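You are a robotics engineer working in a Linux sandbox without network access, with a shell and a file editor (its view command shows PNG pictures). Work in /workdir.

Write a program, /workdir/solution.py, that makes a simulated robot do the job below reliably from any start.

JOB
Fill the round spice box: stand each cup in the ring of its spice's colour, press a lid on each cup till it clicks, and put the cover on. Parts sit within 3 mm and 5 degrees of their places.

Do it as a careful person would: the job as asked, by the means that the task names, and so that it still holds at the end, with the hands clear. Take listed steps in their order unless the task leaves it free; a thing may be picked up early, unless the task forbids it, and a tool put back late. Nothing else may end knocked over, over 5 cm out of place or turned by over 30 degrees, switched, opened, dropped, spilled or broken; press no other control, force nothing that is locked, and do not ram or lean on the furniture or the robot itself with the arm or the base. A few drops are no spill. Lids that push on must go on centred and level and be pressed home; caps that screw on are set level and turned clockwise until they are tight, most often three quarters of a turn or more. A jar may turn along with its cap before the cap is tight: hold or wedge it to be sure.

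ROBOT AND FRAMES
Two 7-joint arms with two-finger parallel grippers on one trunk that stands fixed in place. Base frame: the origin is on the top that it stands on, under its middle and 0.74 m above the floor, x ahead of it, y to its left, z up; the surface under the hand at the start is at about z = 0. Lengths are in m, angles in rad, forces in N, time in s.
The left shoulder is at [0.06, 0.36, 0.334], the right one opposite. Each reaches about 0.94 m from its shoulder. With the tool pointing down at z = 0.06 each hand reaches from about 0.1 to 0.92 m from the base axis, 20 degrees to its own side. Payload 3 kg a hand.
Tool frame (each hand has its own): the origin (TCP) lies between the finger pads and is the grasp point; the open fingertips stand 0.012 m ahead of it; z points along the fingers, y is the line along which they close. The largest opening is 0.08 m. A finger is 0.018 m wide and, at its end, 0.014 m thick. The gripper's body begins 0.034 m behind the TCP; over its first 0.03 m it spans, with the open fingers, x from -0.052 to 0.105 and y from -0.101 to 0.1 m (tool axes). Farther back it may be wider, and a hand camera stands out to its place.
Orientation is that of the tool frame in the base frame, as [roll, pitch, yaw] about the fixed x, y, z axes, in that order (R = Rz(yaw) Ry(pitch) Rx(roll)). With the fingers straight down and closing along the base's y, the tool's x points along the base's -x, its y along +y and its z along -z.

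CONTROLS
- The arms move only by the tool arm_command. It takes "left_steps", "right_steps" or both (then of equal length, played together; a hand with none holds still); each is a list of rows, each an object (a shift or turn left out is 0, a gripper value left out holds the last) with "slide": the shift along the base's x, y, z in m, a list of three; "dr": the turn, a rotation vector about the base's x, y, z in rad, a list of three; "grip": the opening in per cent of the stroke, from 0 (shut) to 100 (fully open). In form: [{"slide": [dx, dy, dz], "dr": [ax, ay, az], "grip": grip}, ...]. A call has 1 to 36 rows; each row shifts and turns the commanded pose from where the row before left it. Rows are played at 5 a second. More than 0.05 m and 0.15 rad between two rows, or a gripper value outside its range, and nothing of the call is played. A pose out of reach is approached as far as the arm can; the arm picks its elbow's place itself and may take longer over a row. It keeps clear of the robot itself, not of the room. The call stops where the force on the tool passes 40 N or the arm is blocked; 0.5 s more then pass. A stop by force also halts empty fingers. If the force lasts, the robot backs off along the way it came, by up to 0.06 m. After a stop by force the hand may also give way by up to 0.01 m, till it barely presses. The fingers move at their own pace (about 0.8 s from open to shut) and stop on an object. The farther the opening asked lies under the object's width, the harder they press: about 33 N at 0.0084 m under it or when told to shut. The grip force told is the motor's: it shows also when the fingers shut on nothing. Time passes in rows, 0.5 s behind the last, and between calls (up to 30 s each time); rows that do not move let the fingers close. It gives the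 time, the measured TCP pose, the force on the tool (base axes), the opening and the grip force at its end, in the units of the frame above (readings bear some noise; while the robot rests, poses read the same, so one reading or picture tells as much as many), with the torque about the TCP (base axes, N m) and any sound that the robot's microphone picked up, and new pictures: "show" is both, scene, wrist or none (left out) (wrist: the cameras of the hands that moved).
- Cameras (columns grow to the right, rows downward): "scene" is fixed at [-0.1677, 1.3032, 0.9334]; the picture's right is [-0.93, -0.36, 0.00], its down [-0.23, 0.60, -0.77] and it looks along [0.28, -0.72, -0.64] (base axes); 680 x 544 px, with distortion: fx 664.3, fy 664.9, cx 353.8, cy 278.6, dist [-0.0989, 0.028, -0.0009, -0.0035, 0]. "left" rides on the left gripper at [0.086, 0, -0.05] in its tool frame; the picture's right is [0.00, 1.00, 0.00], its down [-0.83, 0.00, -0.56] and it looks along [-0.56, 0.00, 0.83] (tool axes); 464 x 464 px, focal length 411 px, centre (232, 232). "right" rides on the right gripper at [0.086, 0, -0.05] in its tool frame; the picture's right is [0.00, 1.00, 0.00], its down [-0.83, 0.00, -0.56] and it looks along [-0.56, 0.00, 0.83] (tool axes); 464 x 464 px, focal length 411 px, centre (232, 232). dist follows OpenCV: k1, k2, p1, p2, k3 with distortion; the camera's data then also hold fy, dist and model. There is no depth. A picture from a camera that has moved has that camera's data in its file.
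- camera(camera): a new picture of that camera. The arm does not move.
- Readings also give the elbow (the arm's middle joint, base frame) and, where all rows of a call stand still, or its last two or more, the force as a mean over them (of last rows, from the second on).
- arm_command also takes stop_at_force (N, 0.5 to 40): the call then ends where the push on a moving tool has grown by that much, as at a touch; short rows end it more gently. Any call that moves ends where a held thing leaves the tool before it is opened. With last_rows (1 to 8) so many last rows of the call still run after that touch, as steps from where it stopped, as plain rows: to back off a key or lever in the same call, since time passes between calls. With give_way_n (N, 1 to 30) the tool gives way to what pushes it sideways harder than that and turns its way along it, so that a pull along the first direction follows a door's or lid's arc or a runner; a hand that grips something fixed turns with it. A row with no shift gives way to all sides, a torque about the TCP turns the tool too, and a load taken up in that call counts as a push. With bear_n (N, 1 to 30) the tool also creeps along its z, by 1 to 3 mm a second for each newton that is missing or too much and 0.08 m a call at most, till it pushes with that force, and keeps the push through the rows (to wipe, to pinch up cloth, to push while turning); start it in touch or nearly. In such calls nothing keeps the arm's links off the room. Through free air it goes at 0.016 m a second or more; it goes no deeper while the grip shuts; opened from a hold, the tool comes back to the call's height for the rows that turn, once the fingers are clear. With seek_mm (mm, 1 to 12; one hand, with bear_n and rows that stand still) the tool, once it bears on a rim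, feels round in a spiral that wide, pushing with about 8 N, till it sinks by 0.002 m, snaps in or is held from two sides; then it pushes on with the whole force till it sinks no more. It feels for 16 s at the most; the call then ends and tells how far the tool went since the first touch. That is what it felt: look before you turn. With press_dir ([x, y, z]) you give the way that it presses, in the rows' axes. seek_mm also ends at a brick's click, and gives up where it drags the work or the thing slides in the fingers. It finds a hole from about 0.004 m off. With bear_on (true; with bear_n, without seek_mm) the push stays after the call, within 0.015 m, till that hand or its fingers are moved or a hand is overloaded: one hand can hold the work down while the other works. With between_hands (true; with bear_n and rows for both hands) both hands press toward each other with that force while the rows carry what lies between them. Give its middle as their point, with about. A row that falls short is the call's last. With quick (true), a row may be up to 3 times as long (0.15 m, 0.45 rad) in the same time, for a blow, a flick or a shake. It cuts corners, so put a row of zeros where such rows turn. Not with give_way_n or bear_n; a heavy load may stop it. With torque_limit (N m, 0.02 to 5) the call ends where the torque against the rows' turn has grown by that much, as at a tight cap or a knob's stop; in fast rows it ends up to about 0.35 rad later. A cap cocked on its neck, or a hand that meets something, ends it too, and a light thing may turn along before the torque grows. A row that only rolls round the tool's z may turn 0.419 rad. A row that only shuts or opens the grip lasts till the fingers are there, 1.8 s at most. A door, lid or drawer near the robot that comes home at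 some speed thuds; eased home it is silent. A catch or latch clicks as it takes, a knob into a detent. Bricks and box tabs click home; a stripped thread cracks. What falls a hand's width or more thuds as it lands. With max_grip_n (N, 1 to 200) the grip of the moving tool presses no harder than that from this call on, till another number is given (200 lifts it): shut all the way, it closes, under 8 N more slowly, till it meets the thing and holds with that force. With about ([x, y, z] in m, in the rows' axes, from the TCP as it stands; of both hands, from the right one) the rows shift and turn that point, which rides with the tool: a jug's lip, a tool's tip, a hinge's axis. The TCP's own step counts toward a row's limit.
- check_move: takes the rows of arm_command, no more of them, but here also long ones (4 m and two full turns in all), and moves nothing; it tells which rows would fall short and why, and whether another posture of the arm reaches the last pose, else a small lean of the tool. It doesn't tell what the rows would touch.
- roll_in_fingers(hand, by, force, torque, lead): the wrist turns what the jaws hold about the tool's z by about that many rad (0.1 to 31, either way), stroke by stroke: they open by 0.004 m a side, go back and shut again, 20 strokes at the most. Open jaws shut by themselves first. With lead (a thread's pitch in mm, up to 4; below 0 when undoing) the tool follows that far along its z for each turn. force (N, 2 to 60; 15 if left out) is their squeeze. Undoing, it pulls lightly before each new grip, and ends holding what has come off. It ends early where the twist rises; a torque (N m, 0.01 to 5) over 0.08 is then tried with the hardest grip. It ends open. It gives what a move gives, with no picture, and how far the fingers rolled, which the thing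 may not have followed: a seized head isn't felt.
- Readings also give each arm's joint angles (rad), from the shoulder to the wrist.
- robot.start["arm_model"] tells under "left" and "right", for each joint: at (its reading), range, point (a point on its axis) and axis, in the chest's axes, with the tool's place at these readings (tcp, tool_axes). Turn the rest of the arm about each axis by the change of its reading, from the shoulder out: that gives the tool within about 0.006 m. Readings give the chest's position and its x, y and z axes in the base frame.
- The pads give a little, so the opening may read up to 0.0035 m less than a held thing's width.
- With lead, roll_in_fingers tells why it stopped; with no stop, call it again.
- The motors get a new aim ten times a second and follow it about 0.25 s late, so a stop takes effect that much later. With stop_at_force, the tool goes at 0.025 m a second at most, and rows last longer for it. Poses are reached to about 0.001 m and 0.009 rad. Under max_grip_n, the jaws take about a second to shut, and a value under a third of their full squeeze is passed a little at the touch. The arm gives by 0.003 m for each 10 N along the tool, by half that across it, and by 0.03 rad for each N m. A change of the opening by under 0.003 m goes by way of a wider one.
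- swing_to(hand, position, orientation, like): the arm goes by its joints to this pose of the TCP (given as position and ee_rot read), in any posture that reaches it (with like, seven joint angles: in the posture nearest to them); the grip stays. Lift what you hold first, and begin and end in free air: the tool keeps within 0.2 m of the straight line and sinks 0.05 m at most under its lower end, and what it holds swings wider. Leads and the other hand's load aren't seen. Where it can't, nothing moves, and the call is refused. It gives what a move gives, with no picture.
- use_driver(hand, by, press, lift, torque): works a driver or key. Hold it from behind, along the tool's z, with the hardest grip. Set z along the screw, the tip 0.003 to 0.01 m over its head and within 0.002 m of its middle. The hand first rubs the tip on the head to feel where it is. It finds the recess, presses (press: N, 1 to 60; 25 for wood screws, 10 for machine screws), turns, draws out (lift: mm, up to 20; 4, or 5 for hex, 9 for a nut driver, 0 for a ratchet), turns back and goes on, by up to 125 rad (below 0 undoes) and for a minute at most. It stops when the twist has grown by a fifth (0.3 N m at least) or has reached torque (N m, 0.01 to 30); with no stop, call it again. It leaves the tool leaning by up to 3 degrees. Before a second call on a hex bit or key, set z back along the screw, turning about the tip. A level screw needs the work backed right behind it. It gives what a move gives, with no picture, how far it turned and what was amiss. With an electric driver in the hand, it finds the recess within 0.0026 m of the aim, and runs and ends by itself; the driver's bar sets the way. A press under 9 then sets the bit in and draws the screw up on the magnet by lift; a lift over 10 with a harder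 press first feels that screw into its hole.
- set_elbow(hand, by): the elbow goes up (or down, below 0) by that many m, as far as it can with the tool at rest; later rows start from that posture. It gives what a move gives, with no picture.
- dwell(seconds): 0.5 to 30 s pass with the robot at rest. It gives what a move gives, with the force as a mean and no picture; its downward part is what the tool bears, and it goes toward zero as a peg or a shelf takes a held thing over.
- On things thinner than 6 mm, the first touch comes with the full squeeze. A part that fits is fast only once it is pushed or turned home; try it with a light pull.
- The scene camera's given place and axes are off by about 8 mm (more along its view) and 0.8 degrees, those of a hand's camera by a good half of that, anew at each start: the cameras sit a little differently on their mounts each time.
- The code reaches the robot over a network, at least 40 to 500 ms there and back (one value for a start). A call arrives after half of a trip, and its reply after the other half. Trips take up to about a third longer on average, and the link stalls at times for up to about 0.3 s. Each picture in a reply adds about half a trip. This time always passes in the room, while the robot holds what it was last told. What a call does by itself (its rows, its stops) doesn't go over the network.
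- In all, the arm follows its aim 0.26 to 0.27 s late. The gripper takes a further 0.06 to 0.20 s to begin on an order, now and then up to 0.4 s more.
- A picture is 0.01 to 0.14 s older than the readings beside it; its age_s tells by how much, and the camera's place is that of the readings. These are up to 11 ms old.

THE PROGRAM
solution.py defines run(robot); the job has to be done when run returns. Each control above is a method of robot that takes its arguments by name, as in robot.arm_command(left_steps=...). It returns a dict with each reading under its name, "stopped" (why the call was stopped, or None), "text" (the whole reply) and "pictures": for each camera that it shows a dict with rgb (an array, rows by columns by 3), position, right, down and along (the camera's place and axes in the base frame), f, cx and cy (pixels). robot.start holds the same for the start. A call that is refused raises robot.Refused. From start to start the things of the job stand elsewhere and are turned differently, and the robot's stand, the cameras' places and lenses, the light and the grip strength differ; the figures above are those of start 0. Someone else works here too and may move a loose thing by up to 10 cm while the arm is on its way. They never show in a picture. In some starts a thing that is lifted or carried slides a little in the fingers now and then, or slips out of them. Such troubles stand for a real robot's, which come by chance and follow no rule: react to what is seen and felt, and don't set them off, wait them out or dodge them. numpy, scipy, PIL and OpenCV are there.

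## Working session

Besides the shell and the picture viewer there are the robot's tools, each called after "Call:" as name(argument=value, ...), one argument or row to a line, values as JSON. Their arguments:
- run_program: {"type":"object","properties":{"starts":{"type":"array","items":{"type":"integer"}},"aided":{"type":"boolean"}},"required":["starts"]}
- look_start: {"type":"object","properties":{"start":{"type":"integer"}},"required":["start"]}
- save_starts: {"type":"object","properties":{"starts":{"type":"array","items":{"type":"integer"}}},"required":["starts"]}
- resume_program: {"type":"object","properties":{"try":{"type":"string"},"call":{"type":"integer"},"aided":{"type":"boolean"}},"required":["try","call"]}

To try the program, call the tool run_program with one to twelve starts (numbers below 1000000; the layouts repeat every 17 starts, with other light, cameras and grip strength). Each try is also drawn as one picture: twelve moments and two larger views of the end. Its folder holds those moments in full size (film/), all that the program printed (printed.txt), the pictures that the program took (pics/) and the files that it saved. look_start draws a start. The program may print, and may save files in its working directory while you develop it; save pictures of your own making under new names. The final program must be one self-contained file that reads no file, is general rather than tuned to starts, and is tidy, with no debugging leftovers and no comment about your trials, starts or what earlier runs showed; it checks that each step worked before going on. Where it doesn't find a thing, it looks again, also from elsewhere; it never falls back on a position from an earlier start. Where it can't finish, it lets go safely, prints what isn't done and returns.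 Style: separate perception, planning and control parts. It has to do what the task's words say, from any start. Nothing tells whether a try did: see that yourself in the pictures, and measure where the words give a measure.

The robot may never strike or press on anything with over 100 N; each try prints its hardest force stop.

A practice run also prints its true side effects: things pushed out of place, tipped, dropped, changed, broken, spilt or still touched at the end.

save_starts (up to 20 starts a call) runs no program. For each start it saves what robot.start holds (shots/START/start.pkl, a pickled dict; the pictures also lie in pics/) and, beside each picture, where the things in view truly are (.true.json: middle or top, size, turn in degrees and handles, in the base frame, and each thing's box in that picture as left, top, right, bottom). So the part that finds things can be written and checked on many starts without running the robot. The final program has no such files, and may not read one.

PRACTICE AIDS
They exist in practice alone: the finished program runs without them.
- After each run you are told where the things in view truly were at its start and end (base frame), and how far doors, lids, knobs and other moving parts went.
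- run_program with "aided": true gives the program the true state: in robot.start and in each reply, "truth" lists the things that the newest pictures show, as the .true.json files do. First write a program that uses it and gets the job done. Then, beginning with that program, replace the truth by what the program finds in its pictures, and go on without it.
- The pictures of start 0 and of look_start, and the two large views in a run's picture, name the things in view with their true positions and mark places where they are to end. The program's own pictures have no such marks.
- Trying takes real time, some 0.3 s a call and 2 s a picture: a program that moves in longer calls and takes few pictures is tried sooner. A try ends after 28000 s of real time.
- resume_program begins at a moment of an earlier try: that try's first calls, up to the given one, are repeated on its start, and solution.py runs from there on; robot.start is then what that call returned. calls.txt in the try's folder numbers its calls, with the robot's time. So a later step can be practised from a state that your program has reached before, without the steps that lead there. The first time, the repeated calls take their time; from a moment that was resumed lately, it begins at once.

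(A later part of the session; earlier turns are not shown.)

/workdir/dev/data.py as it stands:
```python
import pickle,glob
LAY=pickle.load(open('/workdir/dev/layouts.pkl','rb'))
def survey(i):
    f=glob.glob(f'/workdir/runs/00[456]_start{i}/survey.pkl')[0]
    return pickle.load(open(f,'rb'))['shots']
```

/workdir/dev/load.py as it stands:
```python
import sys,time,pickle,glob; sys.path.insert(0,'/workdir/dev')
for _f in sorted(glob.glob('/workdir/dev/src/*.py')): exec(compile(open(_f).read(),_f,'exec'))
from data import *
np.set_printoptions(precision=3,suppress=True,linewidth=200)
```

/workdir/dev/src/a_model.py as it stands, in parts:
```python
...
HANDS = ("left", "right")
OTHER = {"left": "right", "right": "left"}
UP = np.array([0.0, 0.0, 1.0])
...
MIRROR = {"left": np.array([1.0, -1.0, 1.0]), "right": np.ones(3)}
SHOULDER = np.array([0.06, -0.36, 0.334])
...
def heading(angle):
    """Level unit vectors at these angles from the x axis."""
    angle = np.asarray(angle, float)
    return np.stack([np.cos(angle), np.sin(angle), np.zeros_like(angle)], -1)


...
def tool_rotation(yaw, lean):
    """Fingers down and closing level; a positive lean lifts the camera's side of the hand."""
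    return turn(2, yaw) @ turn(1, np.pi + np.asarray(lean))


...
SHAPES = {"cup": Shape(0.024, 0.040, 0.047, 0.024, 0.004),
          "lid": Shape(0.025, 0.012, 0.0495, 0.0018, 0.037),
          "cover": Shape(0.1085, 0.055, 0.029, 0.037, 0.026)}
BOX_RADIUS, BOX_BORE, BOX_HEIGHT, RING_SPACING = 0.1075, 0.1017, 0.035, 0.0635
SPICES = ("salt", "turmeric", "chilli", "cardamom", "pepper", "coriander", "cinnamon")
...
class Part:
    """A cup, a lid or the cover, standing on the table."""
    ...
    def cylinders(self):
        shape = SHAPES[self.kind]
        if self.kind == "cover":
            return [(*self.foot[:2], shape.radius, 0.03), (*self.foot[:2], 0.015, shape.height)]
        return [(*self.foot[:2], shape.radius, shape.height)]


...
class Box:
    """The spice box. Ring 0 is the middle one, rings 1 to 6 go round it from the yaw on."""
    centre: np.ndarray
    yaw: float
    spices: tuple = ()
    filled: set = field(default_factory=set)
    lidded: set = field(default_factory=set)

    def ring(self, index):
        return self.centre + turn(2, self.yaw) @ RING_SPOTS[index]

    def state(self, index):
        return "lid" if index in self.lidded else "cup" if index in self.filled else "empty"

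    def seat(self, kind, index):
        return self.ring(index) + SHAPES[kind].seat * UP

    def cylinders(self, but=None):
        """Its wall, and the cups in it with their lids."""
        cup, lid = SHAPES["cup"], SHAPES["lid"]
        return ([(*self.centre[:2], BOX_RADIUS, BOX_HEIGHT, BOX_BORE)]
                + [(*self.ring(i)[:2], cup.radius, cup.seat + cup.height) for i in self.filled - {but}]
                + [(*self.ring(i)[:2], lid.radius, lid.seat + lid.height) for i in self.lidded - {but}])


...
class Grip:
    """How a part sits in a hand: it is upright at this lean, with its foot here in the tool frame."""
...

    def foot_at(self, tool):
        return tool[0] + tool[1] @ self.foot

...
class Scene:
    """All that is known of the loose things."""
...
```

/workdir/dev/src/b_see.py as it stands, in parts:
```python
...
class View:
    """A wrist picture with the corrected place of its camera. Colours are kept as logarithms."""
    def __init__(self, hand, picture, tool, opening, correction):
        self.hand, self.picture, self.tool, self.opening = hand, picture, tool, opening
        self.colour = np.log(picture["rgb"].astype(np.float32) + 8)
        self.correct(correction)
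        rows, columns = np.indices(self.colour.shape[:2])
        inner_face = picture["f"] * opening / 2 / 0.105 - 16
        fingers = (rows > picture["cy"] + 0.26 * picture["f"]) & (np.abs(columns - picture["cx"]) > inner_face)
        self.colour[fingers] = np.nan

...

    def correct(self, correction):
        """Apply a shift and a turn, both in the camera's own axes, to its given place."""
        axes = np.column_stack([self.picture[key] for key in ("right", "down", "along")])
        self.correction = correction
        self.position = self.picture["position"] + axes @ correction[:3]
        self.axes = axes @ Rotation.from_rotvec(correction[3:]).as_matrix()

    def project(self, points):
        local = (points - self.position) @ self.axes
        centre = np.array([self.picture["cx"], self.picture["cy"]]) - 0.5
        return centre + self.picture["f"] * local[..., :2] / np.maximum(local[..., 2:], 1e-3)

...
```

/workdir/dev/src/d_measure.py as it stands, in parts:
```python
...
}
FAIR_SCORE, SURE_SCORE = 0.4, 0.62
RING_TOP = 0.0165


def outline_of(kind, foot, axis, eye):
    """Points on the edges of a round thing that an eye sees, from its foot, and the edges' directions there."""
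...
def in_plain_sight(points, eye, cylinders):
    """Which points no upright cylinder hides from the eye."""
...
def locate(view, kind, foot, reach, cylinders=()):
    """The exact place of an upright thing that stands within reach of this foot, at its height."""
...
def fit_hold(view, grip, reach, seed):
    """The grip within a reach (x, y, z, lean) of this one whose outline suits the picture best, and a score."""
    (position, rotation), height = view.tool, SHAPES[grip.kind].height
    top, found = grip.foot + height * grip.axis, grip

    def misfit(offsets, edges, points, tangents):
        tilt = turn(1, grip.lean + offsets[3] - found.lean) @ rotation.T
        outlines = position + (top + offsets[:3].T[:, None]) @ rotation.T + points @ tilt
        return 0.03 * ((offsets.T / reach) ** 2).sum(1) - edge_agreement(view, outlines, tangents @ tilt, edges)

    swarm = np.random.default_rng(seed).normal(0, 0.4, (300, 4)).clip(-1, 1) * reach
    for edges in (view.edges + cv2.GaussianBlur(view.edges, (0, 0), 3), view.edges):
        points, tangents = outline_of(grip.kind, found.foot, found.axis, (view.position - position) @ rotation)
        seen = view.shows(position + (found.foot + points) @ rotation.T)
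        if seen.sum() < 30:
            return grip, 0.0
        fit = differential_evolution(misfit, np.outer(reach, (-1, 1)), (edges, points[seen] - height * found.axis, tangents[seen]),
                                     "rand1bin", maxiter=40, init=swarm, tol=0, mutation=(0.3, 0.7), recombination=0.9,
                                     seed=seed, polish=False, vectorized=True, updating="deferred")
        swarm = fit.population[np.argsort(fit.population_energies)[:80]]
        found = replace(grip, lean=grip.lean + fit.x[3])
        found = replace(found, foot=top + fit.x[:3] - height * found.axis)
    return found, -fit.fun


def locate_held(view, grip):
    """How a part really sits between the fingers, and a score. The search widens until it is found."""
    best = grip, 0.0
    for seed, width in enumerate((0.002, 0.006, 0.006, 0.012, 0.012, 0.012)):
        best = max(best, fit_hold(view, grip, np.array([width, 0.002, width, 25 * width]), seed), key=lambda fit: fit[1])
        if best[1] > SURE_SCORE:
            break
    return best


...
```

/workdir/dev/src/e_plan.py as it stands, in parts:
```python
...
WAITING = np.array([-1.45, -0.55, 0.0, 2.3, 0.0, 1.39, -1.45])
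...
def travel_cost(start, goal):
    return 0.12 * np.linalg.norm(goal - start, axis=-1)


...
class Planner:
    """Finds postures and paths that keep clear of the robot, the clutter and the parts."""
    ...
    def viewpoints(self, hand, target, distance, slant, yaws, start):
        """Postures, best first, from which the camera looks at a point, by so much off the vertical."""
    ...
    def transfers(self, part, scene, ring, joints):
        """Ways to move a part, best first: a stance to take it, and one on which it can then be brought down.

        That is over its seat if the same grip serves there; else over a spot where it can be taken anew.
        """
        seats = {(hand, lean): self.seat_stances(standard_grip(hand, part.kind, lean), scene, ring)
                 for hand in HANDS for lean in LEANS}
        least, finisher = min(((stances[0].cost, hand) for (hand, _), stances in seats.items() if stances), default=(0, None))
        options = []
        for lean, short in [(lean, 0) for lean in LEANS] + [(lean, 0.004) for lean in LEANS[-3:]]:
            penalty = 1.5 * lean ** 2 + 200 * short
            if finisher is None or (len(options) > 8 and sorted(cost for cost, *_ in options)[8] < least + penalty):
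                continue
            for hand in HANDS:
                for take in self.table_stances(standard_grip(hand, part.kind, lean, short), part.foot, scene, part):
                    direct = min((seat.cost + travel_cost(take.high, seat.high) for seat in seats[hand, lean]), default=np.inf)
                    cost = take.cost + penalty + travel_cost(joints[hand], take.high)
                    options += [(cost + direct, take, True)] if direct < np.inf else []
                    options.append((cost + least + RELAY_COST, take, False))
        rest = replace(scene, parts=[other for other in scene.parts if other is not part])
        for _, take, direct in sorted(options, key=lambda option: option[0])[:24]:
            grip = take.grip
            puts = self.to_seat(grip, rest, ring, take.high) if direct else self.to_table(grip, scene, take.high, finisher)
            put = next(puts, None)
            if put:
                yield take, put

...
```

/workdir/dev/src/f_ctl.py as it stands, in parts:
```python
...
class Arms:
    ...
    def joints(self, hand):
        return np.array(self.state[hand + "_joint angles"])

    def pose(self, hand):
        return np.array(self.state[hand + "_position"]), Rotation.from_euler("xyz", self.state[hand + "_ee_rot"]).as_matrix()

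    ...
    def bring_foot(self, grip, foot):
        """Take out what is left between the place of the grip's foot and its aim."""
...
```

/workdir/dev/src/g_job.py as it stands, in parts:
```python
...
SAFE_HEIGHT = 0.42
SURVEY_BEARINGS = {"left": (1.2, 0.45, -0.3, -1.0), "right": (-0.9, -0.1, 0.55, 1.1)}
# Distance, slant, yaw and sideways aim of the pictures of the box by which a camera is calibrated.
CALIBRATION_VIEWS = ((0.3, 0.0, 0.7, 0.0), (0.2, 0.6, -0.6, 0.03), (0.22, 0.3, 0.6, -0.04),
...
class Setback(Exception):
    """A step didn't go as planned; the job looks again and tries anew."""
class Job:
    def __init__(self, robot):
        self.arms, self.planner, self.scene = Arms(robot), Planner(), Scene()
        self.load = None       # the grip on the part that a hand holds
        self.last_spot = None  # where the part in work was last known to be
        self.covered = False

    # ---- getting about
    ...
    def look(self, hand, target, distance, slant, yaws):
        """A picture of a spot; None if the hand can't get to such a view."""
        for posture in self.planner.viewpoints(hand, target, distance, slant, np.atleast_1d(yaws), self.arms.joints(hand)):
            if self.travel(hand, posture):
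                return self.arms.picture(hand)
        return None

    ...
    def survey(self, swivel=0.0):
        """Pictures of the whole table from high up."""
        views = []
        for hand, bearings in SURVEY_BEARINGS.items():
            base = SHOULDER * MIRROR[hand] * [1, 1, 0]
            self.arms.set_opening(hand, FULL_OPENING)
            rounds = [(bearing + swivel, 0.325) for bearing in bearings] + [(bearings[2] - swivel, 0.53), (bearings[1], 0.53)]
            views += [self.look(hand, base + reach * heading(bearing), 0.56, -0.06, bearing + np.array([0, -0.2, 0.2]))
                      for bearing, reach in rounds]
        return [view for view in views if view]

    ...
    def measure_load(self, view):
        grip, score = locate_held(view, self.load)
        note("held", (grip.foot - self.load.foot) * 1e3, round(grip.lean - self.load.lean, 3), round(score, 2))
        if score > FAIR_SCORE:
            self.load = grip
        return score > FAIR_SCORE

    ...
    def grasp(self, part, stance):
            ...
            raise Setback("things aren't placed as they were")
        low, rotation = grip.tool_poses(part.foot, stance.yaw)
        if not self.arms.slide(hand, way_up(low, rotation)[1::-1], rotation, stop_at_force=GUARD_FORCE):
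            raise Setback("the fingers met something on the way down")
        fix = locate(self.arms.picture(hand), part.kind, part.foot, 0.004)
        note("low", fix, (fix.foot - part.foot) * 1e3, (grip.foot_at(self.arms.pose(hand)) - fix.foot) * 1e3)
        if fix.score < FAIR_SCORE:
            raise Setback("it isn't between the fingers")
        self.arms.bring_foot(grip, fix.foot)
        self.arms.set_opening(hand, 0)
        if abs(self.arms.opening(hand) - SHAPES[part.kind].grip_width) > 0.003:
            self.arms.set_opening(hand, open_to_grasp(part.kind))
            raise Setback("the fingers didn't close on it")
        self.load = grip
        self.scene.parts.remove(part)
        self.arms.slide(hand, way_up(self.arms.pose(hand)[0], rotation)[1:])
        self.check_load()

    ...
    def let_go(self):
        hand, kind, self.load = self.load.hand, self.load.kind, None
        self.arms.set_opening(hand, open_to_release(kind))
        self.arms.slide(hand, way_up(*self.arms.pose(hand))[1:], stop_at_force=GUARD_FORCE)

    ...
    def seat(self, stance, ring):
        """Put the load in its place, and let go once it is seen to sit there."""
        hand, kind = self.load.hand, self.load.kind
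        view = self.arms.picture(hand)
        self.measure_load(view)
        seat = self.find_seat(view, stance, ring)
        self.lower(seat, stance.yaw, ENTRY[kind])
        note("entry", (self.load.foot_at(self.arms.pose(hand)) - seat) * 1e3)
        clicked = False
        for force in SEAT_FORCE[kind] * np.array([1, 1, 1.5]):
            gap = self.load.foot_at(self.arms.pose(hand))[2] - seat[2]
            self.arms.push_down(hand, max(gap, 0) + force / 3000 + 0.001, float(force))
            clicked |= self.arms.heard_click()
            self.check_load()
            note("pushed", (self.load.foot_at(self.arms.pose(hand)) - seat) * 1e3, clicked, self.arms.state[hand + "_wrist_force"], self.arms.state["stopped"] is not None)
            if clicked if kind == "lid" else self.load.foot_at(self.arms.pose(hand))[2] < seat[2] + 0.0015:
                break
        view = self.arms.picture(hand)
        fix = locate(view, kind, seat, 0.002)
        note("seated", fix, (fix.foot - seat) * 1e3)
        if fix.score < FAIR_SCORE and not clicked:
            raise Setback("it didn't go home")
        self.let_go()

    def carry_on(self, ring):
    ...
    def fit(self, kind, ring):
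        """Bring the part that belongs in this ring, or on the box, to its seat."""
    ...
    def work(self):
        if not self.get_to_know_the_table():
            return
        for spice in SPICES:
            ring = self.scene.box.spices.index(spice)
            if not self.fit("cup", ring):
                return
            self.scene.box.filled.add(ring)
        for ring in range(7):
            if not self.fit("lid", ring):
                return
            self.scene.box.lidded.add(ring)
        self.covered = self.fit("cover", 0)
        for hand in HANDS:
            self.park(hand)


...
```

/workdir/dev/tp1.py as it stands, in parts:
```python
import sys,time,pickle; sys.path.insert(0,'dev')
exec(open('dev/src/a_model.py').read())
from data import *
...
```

```bash
cd /workdir && head -n 28 runs/015_start2/printed.txt | cut -c1-900; cat > dev/rp.py <<'EOF'
exec(open('/workdir/dev/load.py').read())
def note(*a): pass
class Run:
    def __init__(s,d):
        d=glob.glob(f'/workdir/runs/{d}*')[0]; D=pickle.load(open(d+'/spy.pkl','rb')); s.pics,s.log=D['pics'],D['log']
    def rgb(s,i): return cv2.imdecode(s.pics[i]['pic']['rgb'],1)
    def view(s,i,corr=None):
        p=s.pics[i]; return View(p['hand'],dict(p['pic'],rgb=s.rgb(i)),p['tool'],p['opening'],p['corr'] if corr is None else corr)
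    def scene(s,i):
        p=s.pics[i]; import copy; return Scene(p['box'] and Box(**copy.deepcopy(p['box'])),[Part(**q) for q in p['parts']])
    def load(s,i): return s.pics[i]['load'] and Grip(**s.pics[i]['load'])
    def truth(s,i,name=''): return [t for t in s.pics[i]['truth'] or [] if name in t['name']]
    def im(s,i,k=1): return cv2.resize(s.rgb(i)[...,::-1],None,fx=k,fy=k,interpolation=cv2.INTER_CUBIC)
def draw(im,v,kind,foot,axis=UP,col=(0,0,255),cyl=()):
    k=im.shape[0]/464; pts,_=outline_of(kind,foot,axis,v.position); pts=foot+pts; pts=pts[in_plain_sight(pts,v.position,cyl)]
    for u in v.project(pts):
        if abs(u).max()<2000: cv2.circle(im,tuple(np.round((u+.5)*k-.5).astype(int).tolist()),1 if k>1.5 else 0,col,-1)
    return im
def sheet(ims,cols,f='/workdir/dev/a.png'):
    ims=list(ims); ims+=[np.zeros_like(ims[0])]*(-len(ims)%cols); cv2.imwrite(f,np.vstack([np.hstack(ims[i:i+cols]) for i in range(0,len(ims),cols)]))
EOF
python3 - <<'EOF'
exec(open('/workdir/dev/rp.py').read())
R=Run('015'); ims=[]
for i in (29,33):
    v=R.view(i); g=R.load(i); f=g.foot_at(v.tool); ims.append(draw(R.im(i,1.6),v,'cup',f))
    m,sc=locate_held(v,g); print(i,f,m.foot_at(v.tool),m.lean,sc,R.truth(i,'salt' if i<30 else 'turm'))
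for i in (28,32): ims.append(R.im(i,1.6))
sheet(ims,2)
EOF
```

```text
    42.6 #32 p7 survey 8  lid(0.472,0.360 t2.0)  lid(0.153,0.268 t2.9)  cover(0.414,0.198 t1.5)  lid(0.201,0.062 t3.8)  lid(0.197,-0.021 t3.6)  lid(0.050,0.148 t2.6) pepper cup(0.163,-0.162 t2.7) turmeric cup(0.305,-0.471 t2.6) coriander cup(0.280,-0.341 t2.6) cinnamon cup(0.474,-0.430 t1.8)  lid(0.355,-0.227 t2.9) salt cup(0.376,-0.317 t2.1) chilli cup(0.252,-0.226 t2.5) cardamom cup(0.460,-0.222 t1.5)  lid(0.075,-0.223 t2.0)
   118.3 #75 p19 calibrated True {'left': array([-4.81,  1.02, -0.86,  6.78, -1.23, -4.28]), 'right': array([-2.35,  1.02, -1.66,  2.07,  2.86,  3.23])} [366.86 -61.97   0.  ] 273.60403718809687 ('salt', 'cardamom', 'pepper', 'coriander', 'cinnamon', 'turmeric', 'chilli')
   118.3 #75 p19 survey 8  lid(0.468,0.355 t2.0)  lid(0.146,0.267 t2.9)  cover(0.408,0.197 t1.4)  lid(0.202,0.062 t3.8)  lid(0.197,-0.022 t3.7)  lid(0.051,0.149 t2.6) pepper cup(0.163,-0.163 t2.7) turmeric cup(0.304,-0.472 t2.6) coriander cup(0.280,-0.343 t2.5) cinnamon cup(0.474,-0.431 t1.8)  lid(0.355,-0.228 t2.9) salt cup(0.376,-0.319 t2.2) chilli cup(0.252,-0.227 t2.5) cardamom cup(0.460,-0.224 t1.5)  lid(0.074,-0.223 t2.0)
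   118.3 #75 p19 take salt cup(0.376,-0.319 t2.2) [left lean 0.00 yaw 4.19 at [0.376, -0.319, 0.0] c0.1 m0.69] [left lean 0.00 yaw 10.80 at [0.367, -0.062, 0.004] c0.1 m0.74]
   158.8 #83 p20 hover fix(0.3770,-0.3197 s0.55 v1.00) [ 0.5  -0.75  0.  ] salt
   164.0 #86 p21 low fix(0.3761,-0.3209 s0.53 v0.66) [-0.89 -1.25  0.  ] [1.06 1.22 0.3 ]
   172.7 #92 p22 held [0.41 0.25 0.8 ] -0.034 0.55
   172.7 #92 p22 seat fix(0.3671,-0.0619 s0.60 v0.77) [ 0.  0. -4.] [0.29 0.08 0.  ]
   182.7 #93 p22 entry [-0.  -0.2 17.4]
   186.3 #94 p22 pushed [ 0.5 -0.9 -0.3] False [-0.2, -1.3, 0.6] True
   187.4 #96 p23 seated fix(0.3671,-0.0629 s0.48 v0.47) [ 0.   -1.01  0.  ]
   192.2 #98 p23 take turmeric cup(0.304,-0.472 t2.6) [right lean -0.30 yaw 4.84 at [0.304, -0.472, 0.0] c1.2 m0.31] [right lean -0.30 yaw 8.96 at [0.31, -0.034, 0.004] c0.8 m0.45]
   217.7 #106 p24 hover fix(0.3036,-0.4725 s0.62 v1.00) [-0.15 -0.17  0.  ] turmeric
   223.2 #109 p25 low fix(0.3040,-0.4730 s0.57 v1.00) [ 0.4  -0.52  0.  ] [-0.35  1.21  0.08]
   233.1 #116 p26 held [ 0.64 -0.   -0.46] 0.004 0.59
   233.1 #116 p26 seat fix(0.3102,-0.0339 s0.73 v0.84) [ 0.  0. -4.] [-0.03 -0.18  0.  ]
   243.8 #117 p26 entry [-0.12 -0.18 17.03]
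   247.4 #118 p26 pushed [ 0.05 -0.32  0.43] False [-0.4, -0.4, 1.3] True
   248.5 #120 p27 seated fix(0.3089,-0.0331 s0.29 v0.63) [-1.32  0.74  0.  ]
turmeric cup: it didn't go home
   254.6 #124 p28 held [-0.2   0.12 -0.06] 0.0 0.58
   254.6 #124 p28 seat fix(0.3100,-0.0337 s0.73 v0.85) [ 0.  0. -4.] [-0.25  0.19  0.  ]
   267.3 #128 p28 entry [ 0.79 -0.34 17.44]
   270.4 #129 p28 pushed [ 0.39 -1.04  0.44] False [-0.3, -0.7, -0.8] True
   271.5 #131 p29 seated fix(0.3094,-0.0336 s0.30 v0.63) [-0.57  0.11  0.  ]
turmeric cup: it didn't go home
   277.5 #135 p30 held [ 0.18 -0.18  0.26] 0.004 0.58
   277.5 #135 p30 seat fix(0.3103,-0.0338 s0.73 v0.85) [ 0.09  0.   -4.  ] [ 0.25 -0.09  0.  ]
29 [ 0.31  -0.035  0.004] [ 0.312 -0.035  0.005] -0.3011965602852868 0.40135287316758717 [{'name': 'salt cup', 'centre': [0.367, -0.061, 0.024], 'size': [0.048, 0.048, 0.04], 'yaw': 131.0, 'tilt': 0, 'foot_top_z': [0.004, 0.044]}]
33 [ 0.31  -0.034  0.004] [ 0.311 -0.035  0.005] -0.29703385332095356 0.4055763125439681 [{'name': 'turmeric cup', 'centre': [0.31, -0.034, 0.024], 'size': [0.048, 0.048, 0.04], 'yaw': 118.0, 'tilt': 0, 'foot_top_z': [0.004, 0.044]}]
```

View /workdir/dev/a.png

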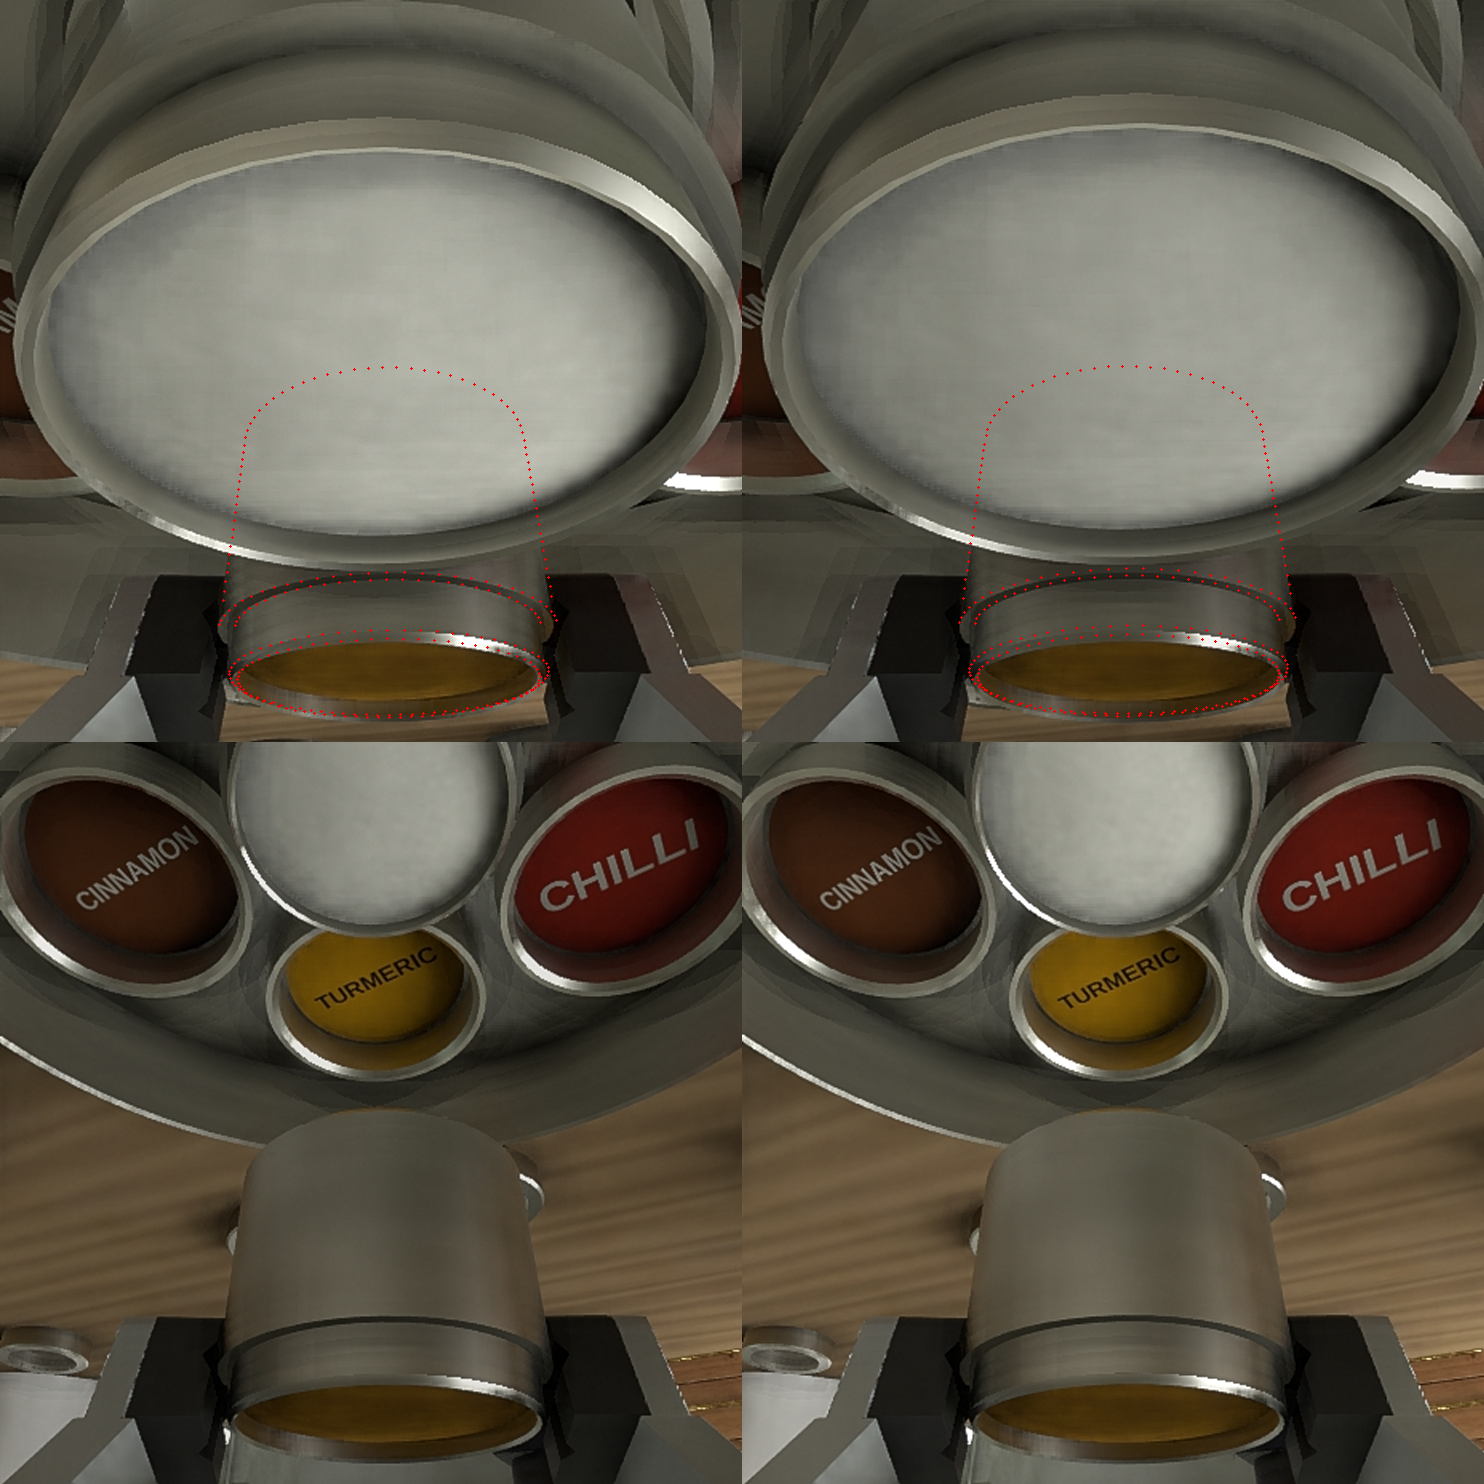

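```bash
cd /workdir && python3 - <<'EOF'
exec(open('/workdir/dev/rp.py').read())
R=Run('015'); ims=[]
for i in (22,26):
    v=R.view(i); g=R.load(i); m,sc=locate_held(v,g)
    print(g,m,sc)
    for gg in (m,fit_hold(v,g,np.array([.002,.002,.002,.002]),0)[0]):
        ims.append(draw(R.im(i,3.2),v,'cup',gg.foot_at(v.tool),v.tool[1]@gg.axis)[-760:,380:1130])
    print(fit_hold(v,g,np.array([.002,.002,.002,.002]),0))
sheet(ims,2)
P=Planner()
for h,bs in SURVEY_BEARINGS.items():
    for d in (0.56,0.5,0.45):
      for sl in (-0.06,0.15,0.3):
        print(h,d,sl,[len(P.viewpoints(h,SHOULDER*MIRROR[h]*[1,1,0]+0.53*heading(b),d,sl,b+np.array([0,-.2,.2]),WAITING)) for b in bs])
EOF
```

```text
Grip(hand='left', kind='cup', lean=0.0, foot=array([0.   , 0.   , 0.036])) Grip(hand='left', kind='cup', lean=np.float64(-0.033868976968538356), foot=array([0.   , 0.   , 0.037])) 0.5543862345275175
(Grip(hand='left', kind='cup', lean=np.float64(-0.0003378441543329973), foot=array([0.001, 0.   , 0.035])), np.float64(0.545220494687836))
Grip(hand='right', kind='cup', lean=-0.3, foot=array([0.01 , 0.   , 0.037])) Grip(hand='right', kind='cup', lean=np.float64(-0.2960340901551984), foot=array([ 0.01 , -0.   ,  0.036])) 0.5920009884750448
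(Grip(hand='right', kind='cup', lean=np.float64(-0.29971613192398133), foot=array([ 0.01 , -0.   ,  0.037])), np.float64(0.5722473222842986))
left 0.56 -0.06 [0, 0, 0, 0]
left 0.56 0.15 [4, 4, 4, 4]
left 0.56 0.3 [4, 4, 4, 4]
left 0.5 -0.06 [4, 4, 4, 4]
left 0.5 0.15 [4, 4, 4, 4]
left 0.5 0.3 [4, 4, 4, 4]
left 0.45 -0.06 [4, 4, 4, 4]
left 0.45 0.15 [4, 4, 4, 4]
left 0.45 0.3 [4, 4, 4, 4]
right 0.56 -0.06 [0, 0, 0, 0]
right 0.56 0.15 [4, 4, 4, 4]
right 0.56 0.3 [4, 4, 4, 4]
right 0.5 -0.06 [4, 4, 4, 4]
right 0.5 0.15 [4, 4, 4, 4]
right 0.5 0.3 [4, 4, 4, 4]
right 0.45 -0.06 [4, 4, 4, 4]
right 0.45 0.15 [4, 4, 4, 4]
right 0.45 0.3 [4, 4, 4, 4]
```

View /workdir/dev/a.png

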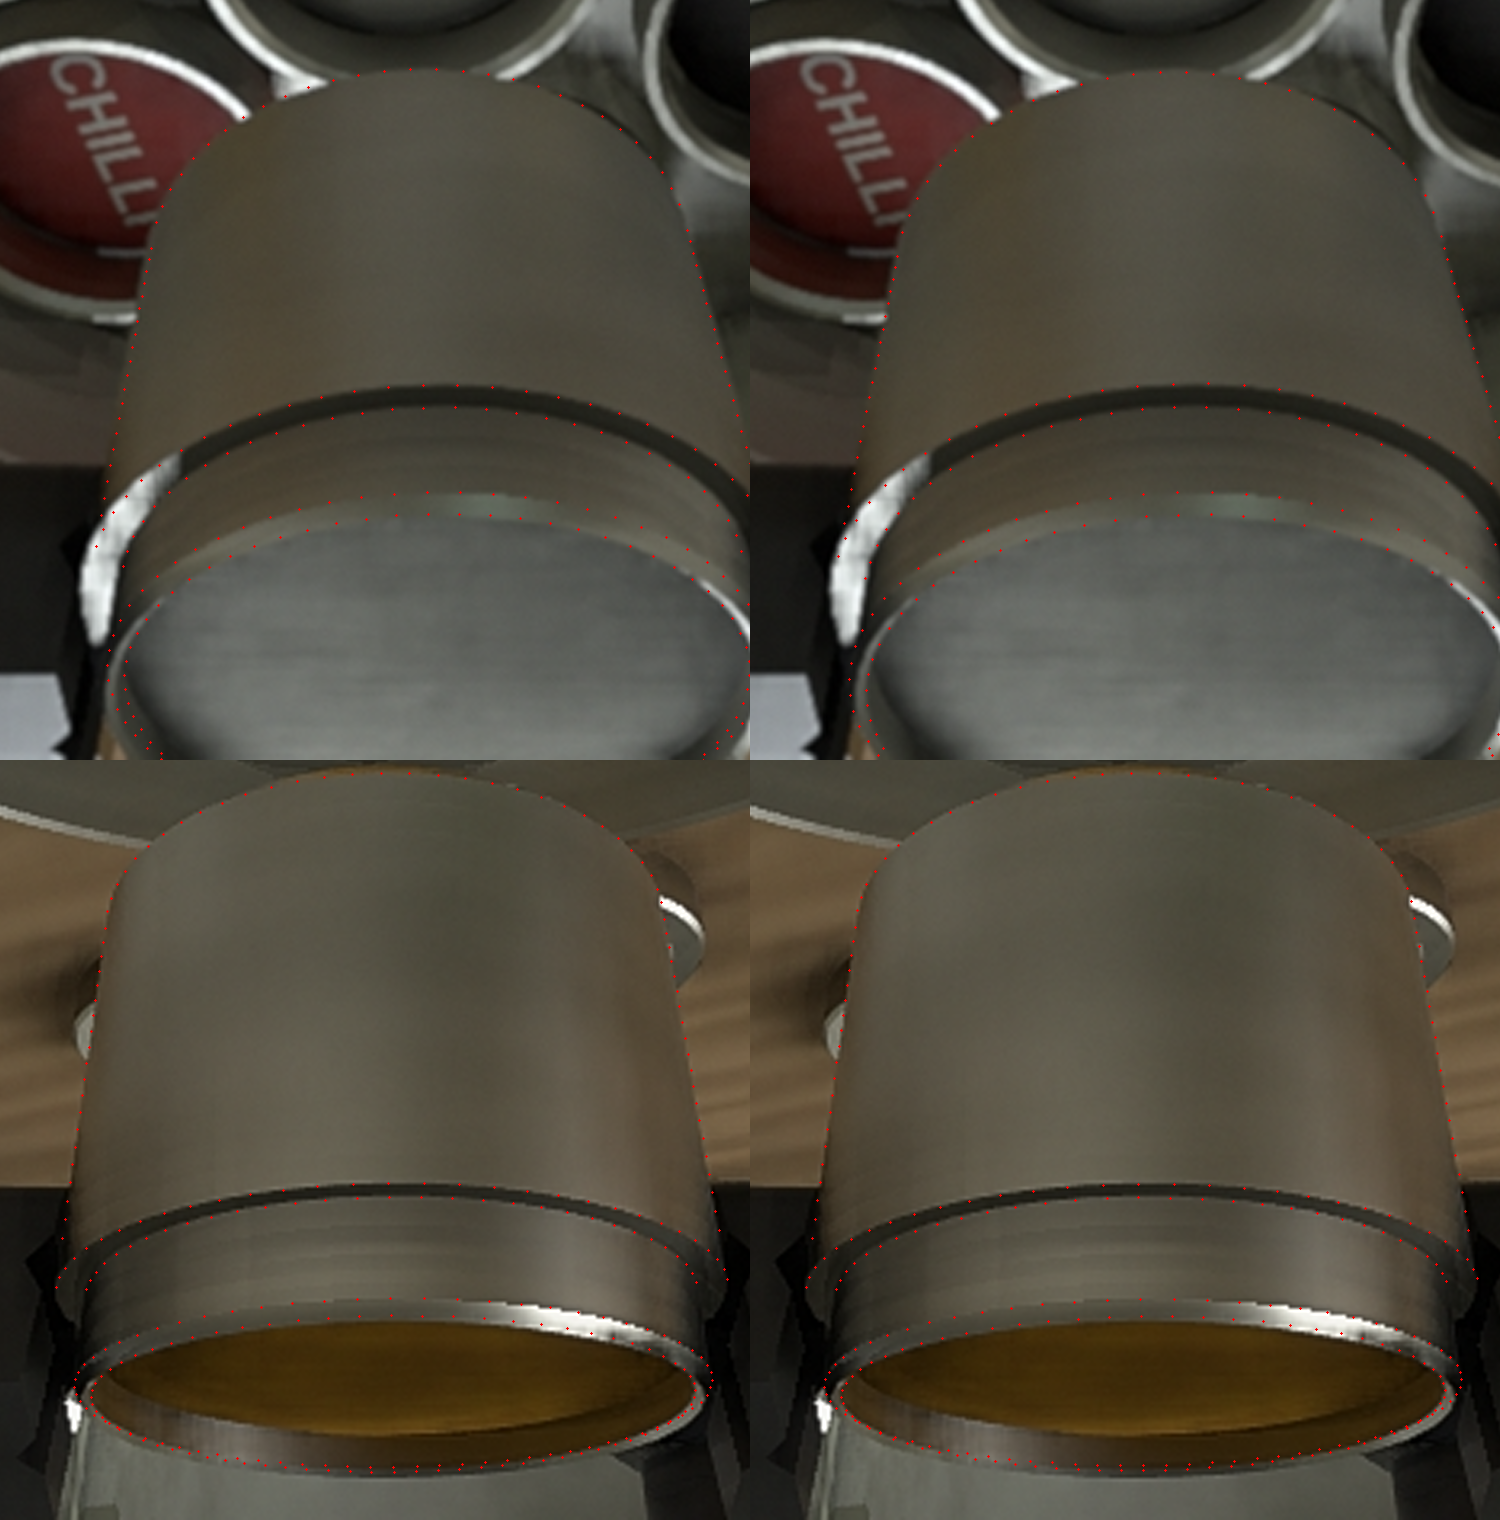

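```bash
cd /workdir && python3 - <<'EOF'
def sub(p,*pairs):
    p='dev/src/'+p; s=open(p).read()
    for a,b in pairs:
        if isinstance(a,tuple):
            i=s.index(a[0]); j=s.index(a[1],i); s=s[:i]+b+s[j:]
        else:
            assert a in s,(p,a); s=s.replace(a,b)
    open(p,'w').write(s)
import inspect; open('dev/sub.py','w').write('''def sub(p,*pairs):
    p='/workdir/dev/src/'+p; s=open(p).read()
    for a,b in pairs:
        if isinstance(a,tuple):
            i=s.index(a[0]); j=s.index(a[1],i) if a[1] else len(s); s=s[:i]+b+s[j:]
        else:
            assert a in s,(p,a); s=s.replace(a,b)
    open(p,'w').write(s)
''') if False else None
EOF
cat > dev/sub.py <<'EOF'
def sub(p,*pairs):
    p='/workdir/dev/src/'+p; s=open(p).read()
    for a,b in pairs:
        if isinstance(a,tuple):
            i=s.index(a[0]); j=s.index(a[1],i) if a[1] else len(s); s=s[:i]+b+s[j:]
        else:
            assert a in s,(p,a); s=s.replace(a,b)
    open(p,'w').write(s)
EOF
python3 - <<'EOF'
exec(open('/workdir/dev/sub.py').read())
sub('b_see.py',(('        rows, columns = np.indices','    def correct('),'''        inner = opening / 2 - (0.0003 if correction.any() else 0.008)
        finger = np.array([(x, y, z) for x in (-0.0105, 0.0105) for z, outer in ((0.0135, 0.019), (-0.025, 0.07))
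                           for y in (inner, opening / 2 + outer)])
        for side in (1, -1):
            self.blank(finger * [1, side, 1], 0 if correction.any() else 25)

    def blank(self, points, margin):
        """Blank out what lies behind a body with these corners in the tool frame."""
        hull = cv2.convexHull(self.project(self.tool[0] + points @ self.tool[1].T).round().astype(np.int32))
        cv2.fillConvexPoly(self.colour, np.vstack([hull]) - [0, margin], (np.nan,) * 3)
        cv2.fillConvexPoly(self.colour, hull + [0, margin], (np.nan,) * 3)

    def past(self, grip):
        """The same picture with the held part blanked out; of the cover only the knob hides anything."""
        view = View(self.hand, self.picture, self.tool, self.opening, self.correction)
        shape = SHAPES[grip.kind]
        rim = (shape.grip_width / 2 + 0.002) * heading(np.arange(24) * np.pi / 12)
        points = np.vstack([rim + (0.028 if grip.kind == "cover" else 0) * UP, rim + shape.height * UP])
        view.blank(grip.foot + points @ tool_rotation(0, grip.lean), 2)
        return view

'''),("np.vstack([hull]) - [0, margin]","hull - [0, margin]"))
sub('a_model.py',('''    filled: set = field(default_factory=set)
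    lidded: set = field(default_factory=set)
''','''    filled: frozenset = frozenset()
    lidded: frozenset = frozenset()
    covered: bool = False

    def with_part(self, kind, index):
        return replace(self, filled=self.filled | {index}, lidded=self.lidded | ({index} if kind == "lid" else set()),
                       covered=kind == "cover")
'''),('''        """Its wall, and the cups in it with their lids."""''','''        """Its wall, the rings that are filled, and the cups in them with their lids."""'''),
('''                + [(*self.ring(i)[:2], cup.radius,''','''                + [(*self.ring(i)[:2], RING_RADIUS, RING_HEIGHT) for i in self.filled]
                + [(*self.ring(i)[:2], cup.radius,'''),
('''BOX_RADIUS, BOX_BORE, BOX_HEIGHT, RING_SPACING = 0.1075, 0.1017, 0.035, 0.0635''','''BOX_RADIUS, BOX_BORE, BOX_HEIGHT = 0.1075, 0.1017, 0.035
RING_RADIUS, RING_HEIGHT, RING_SPACING = 0.028, 0.0165, 0.0635'''),
('''    def foot_at(self, tool):''','''    def taken(self, foot, tool):
        """The grip that fingers in this pose get on a part that stands there; they centre it as they close."""
        position, rotation = tool
        return replace(self, lean=np.arctan2(rotation[2, 0], -rotation[2, 2]), foot=(foot - position) @ rotation * [1, 0, 1])

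    def foot_at(self, tool):'''))
sub('d_measure.py',("RING_TOP = 0.0165\n",""),("RING_TOP","RING_HEIGHT"),("FAIR_SCORE, SURE_SCORE = 0.4, 0.62","FAIR_SCORE, SURE_SCORE = 0.4, 0.52\nHOLD_SPREAD = np.array([0.0015, 0.0015, 0.0012, 0.015])  # of x, y, z and lean while a part hasn't slid"),
("return 0.03 * ((offsets.T / reach) ** 2).sum(1) - edge_agreement","doubt = 0.035 * np.tanh((offsets.T / HOLD_SPREAD) ** 2).sum(1)\n        return doubt - edge_agreement"),
("    return found, -fit.fun\n","    return found, -fit.fun\n"),
("(0.002, 0.006, 0.006, 0.012, 0.012, 0.012)","(0.002, 0.006, 0.012, 0.006, 0.012, 0.012)"))
sub('e_plan.py',("penalty = 1.5 * lean ** 2 + 200 * short","penalty = (1.5 if lean > 0 else 4) * lean ** 2 + 200 * short"),
("cost = take.cost + penalty + travel_cost(joints[hand], take.high)","cost = take.cost + penalty + travel_cost(joints[hand], take.high) + travel_cost(joints[OTHER[hand]], WAITING)"))
sub('g_job.py',("RING_TOP","RING_HEIGHT"),("        self.covered = False\n",""),
(("            rounds = [(bearing + swivel","        return [view for view in views if view]"),'''            for bearing, reach, height, slant in sorted(rounds, key=lambda view: -view[0]):
                views.append(self.look(hand, base + reach * heading(bearing + swivel), height, slant,
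                                       bearing + swivel + np.array([0, -0.2, 0.2])))
'''),
("for hand, bearings in SURVEY_BEARINGS.items():","for hand, rounds in SURVEY_VIEWS.items():"),
("sorted(rounds, key=lambda view: -view[0])","rounds"),
(('SURVEY_BEARINGS = ','# Distance, slant'),'''# Bearing and reach from the arm's base of each spot that the survey looks at, the camera's distance and its slant.
SURVEY_VIEWS = {hand: [(side * bearing, 0.325, 0.56, -0.06) for bearing in (1.1, 0.35, -0.35, -1.05)]
                + [(side * bearing, 0.54, 0.5, 0.1) for bearing in (-0.5, 0.3)] for hand, side in zip(HANDS, (1, -1))}
'''),
("        self.arms.bring_foot(grip, fix.foot)\n","""        if np.linalg.norm(fix.foot - part.foot) > 0.002:
            part.foot = fix.foot
        self.arms.bring_foot(grip, part.foot)
"""),
("        self.load = grip\n        self.scene.parts.remove(part)","        self.load = grip.taken(part.foot, self.arms.pose(hand))\n        self.scene.parts.remove(part)"),
("fix = locate(view, kind, seat, 0.002)\n","box = self.scene.box.with_part(kind, ring)\n        fix = locate(view, kind, seat, 0.002, [] if kind == \"cover\" else box.cylinders(but=ring))\n"),
('''            raise Setback("it didn't go home")
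        self.let_go()''','''            raise Setback("it didn't go home")
        self.scene.box = box
        self.let_go()'''),
("            self.scene.box.filled.add(ring)\n",""),("            self.scene.box.lidded.add(ring)\n",""),('self.covered = self.fit("cover", 0)','self.fit("cover", 0)'))
EOF
python3 - <<'EOF'
exec(open('/workdir/dev/rp.py').read())
R=Run('015'); ims=[]
for i in (22,26,28,30):
    v=R.view(i); g=R.load(i); m,sc=locate_held(v,g); print(i,(m.foot-g.foot)*1e3,m.lean-g.lean,sc)
for i in (21,23,25,27,29,31,33):
    v=R.view(i); b=R.scene(i).box; ring=0 if i<24 else 5; b=b.with_part('cup',ring)
    if i in(21,25): f=locate(v,'cup',np.array([.3771,-.3196,0] if i==21 else [.3036,-.4725,0]),0.004); print(i,f.foot*1e3,f.score,f.shown)
    else: f=locate(v,'cup',b.seat('cup',ring),0.002,b.cylinders(but=ring)); print(i,(f.foot-b.seat('cup',ring))*1e3,f.score,f.shown)
for i in (0,9,15,20,21,22,26):
    v=R.view(i); v=v.past(R.load(i)) if R.load(i) else v; im=R.im(i); m=np.isnan(v.colour[...,0]); im[m]=im[m]*.6+[0,0,100]; ims.append(im)
sheet(ims,4)
EOF
```

```text
22 [ 0.788  0.218 -0.262] -0.018461424220113026 0.5443454329685312
26 [ 0.582 -0.026 -0.342] 0.0016522317838635336 0.5749822372013118
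28 [-0.199  0.097  0.021] -0.0014751135625437617 0.5779148423542618
30 [ 0.153 -0.193  0.289] 0.0030673386672998015 0.5814481808843517
21 [ 376.267 -320.909    0.   ] 0.4919737360395657 0.7985347985347986
23 [ 0.237 -0.947  0.   ] 0.558483064139813 0.43956043956043955
25 [ 304.004 -473.02     0.   ] 0.5721247249307451 1.0
27 [-1.605  0.344  0.   ] 0.4712249775783954 0.555956678700361
29 [-0.575  0.172  0.   ] 0.48238113014588263 0.5703971119133574
31 [-1.028  1.142  0.   ] 0.48118861286467557 0.5703971119133574
33 [-1.258  0.4    0.   ] 0.5595270101412725 0.5631768953068592
```

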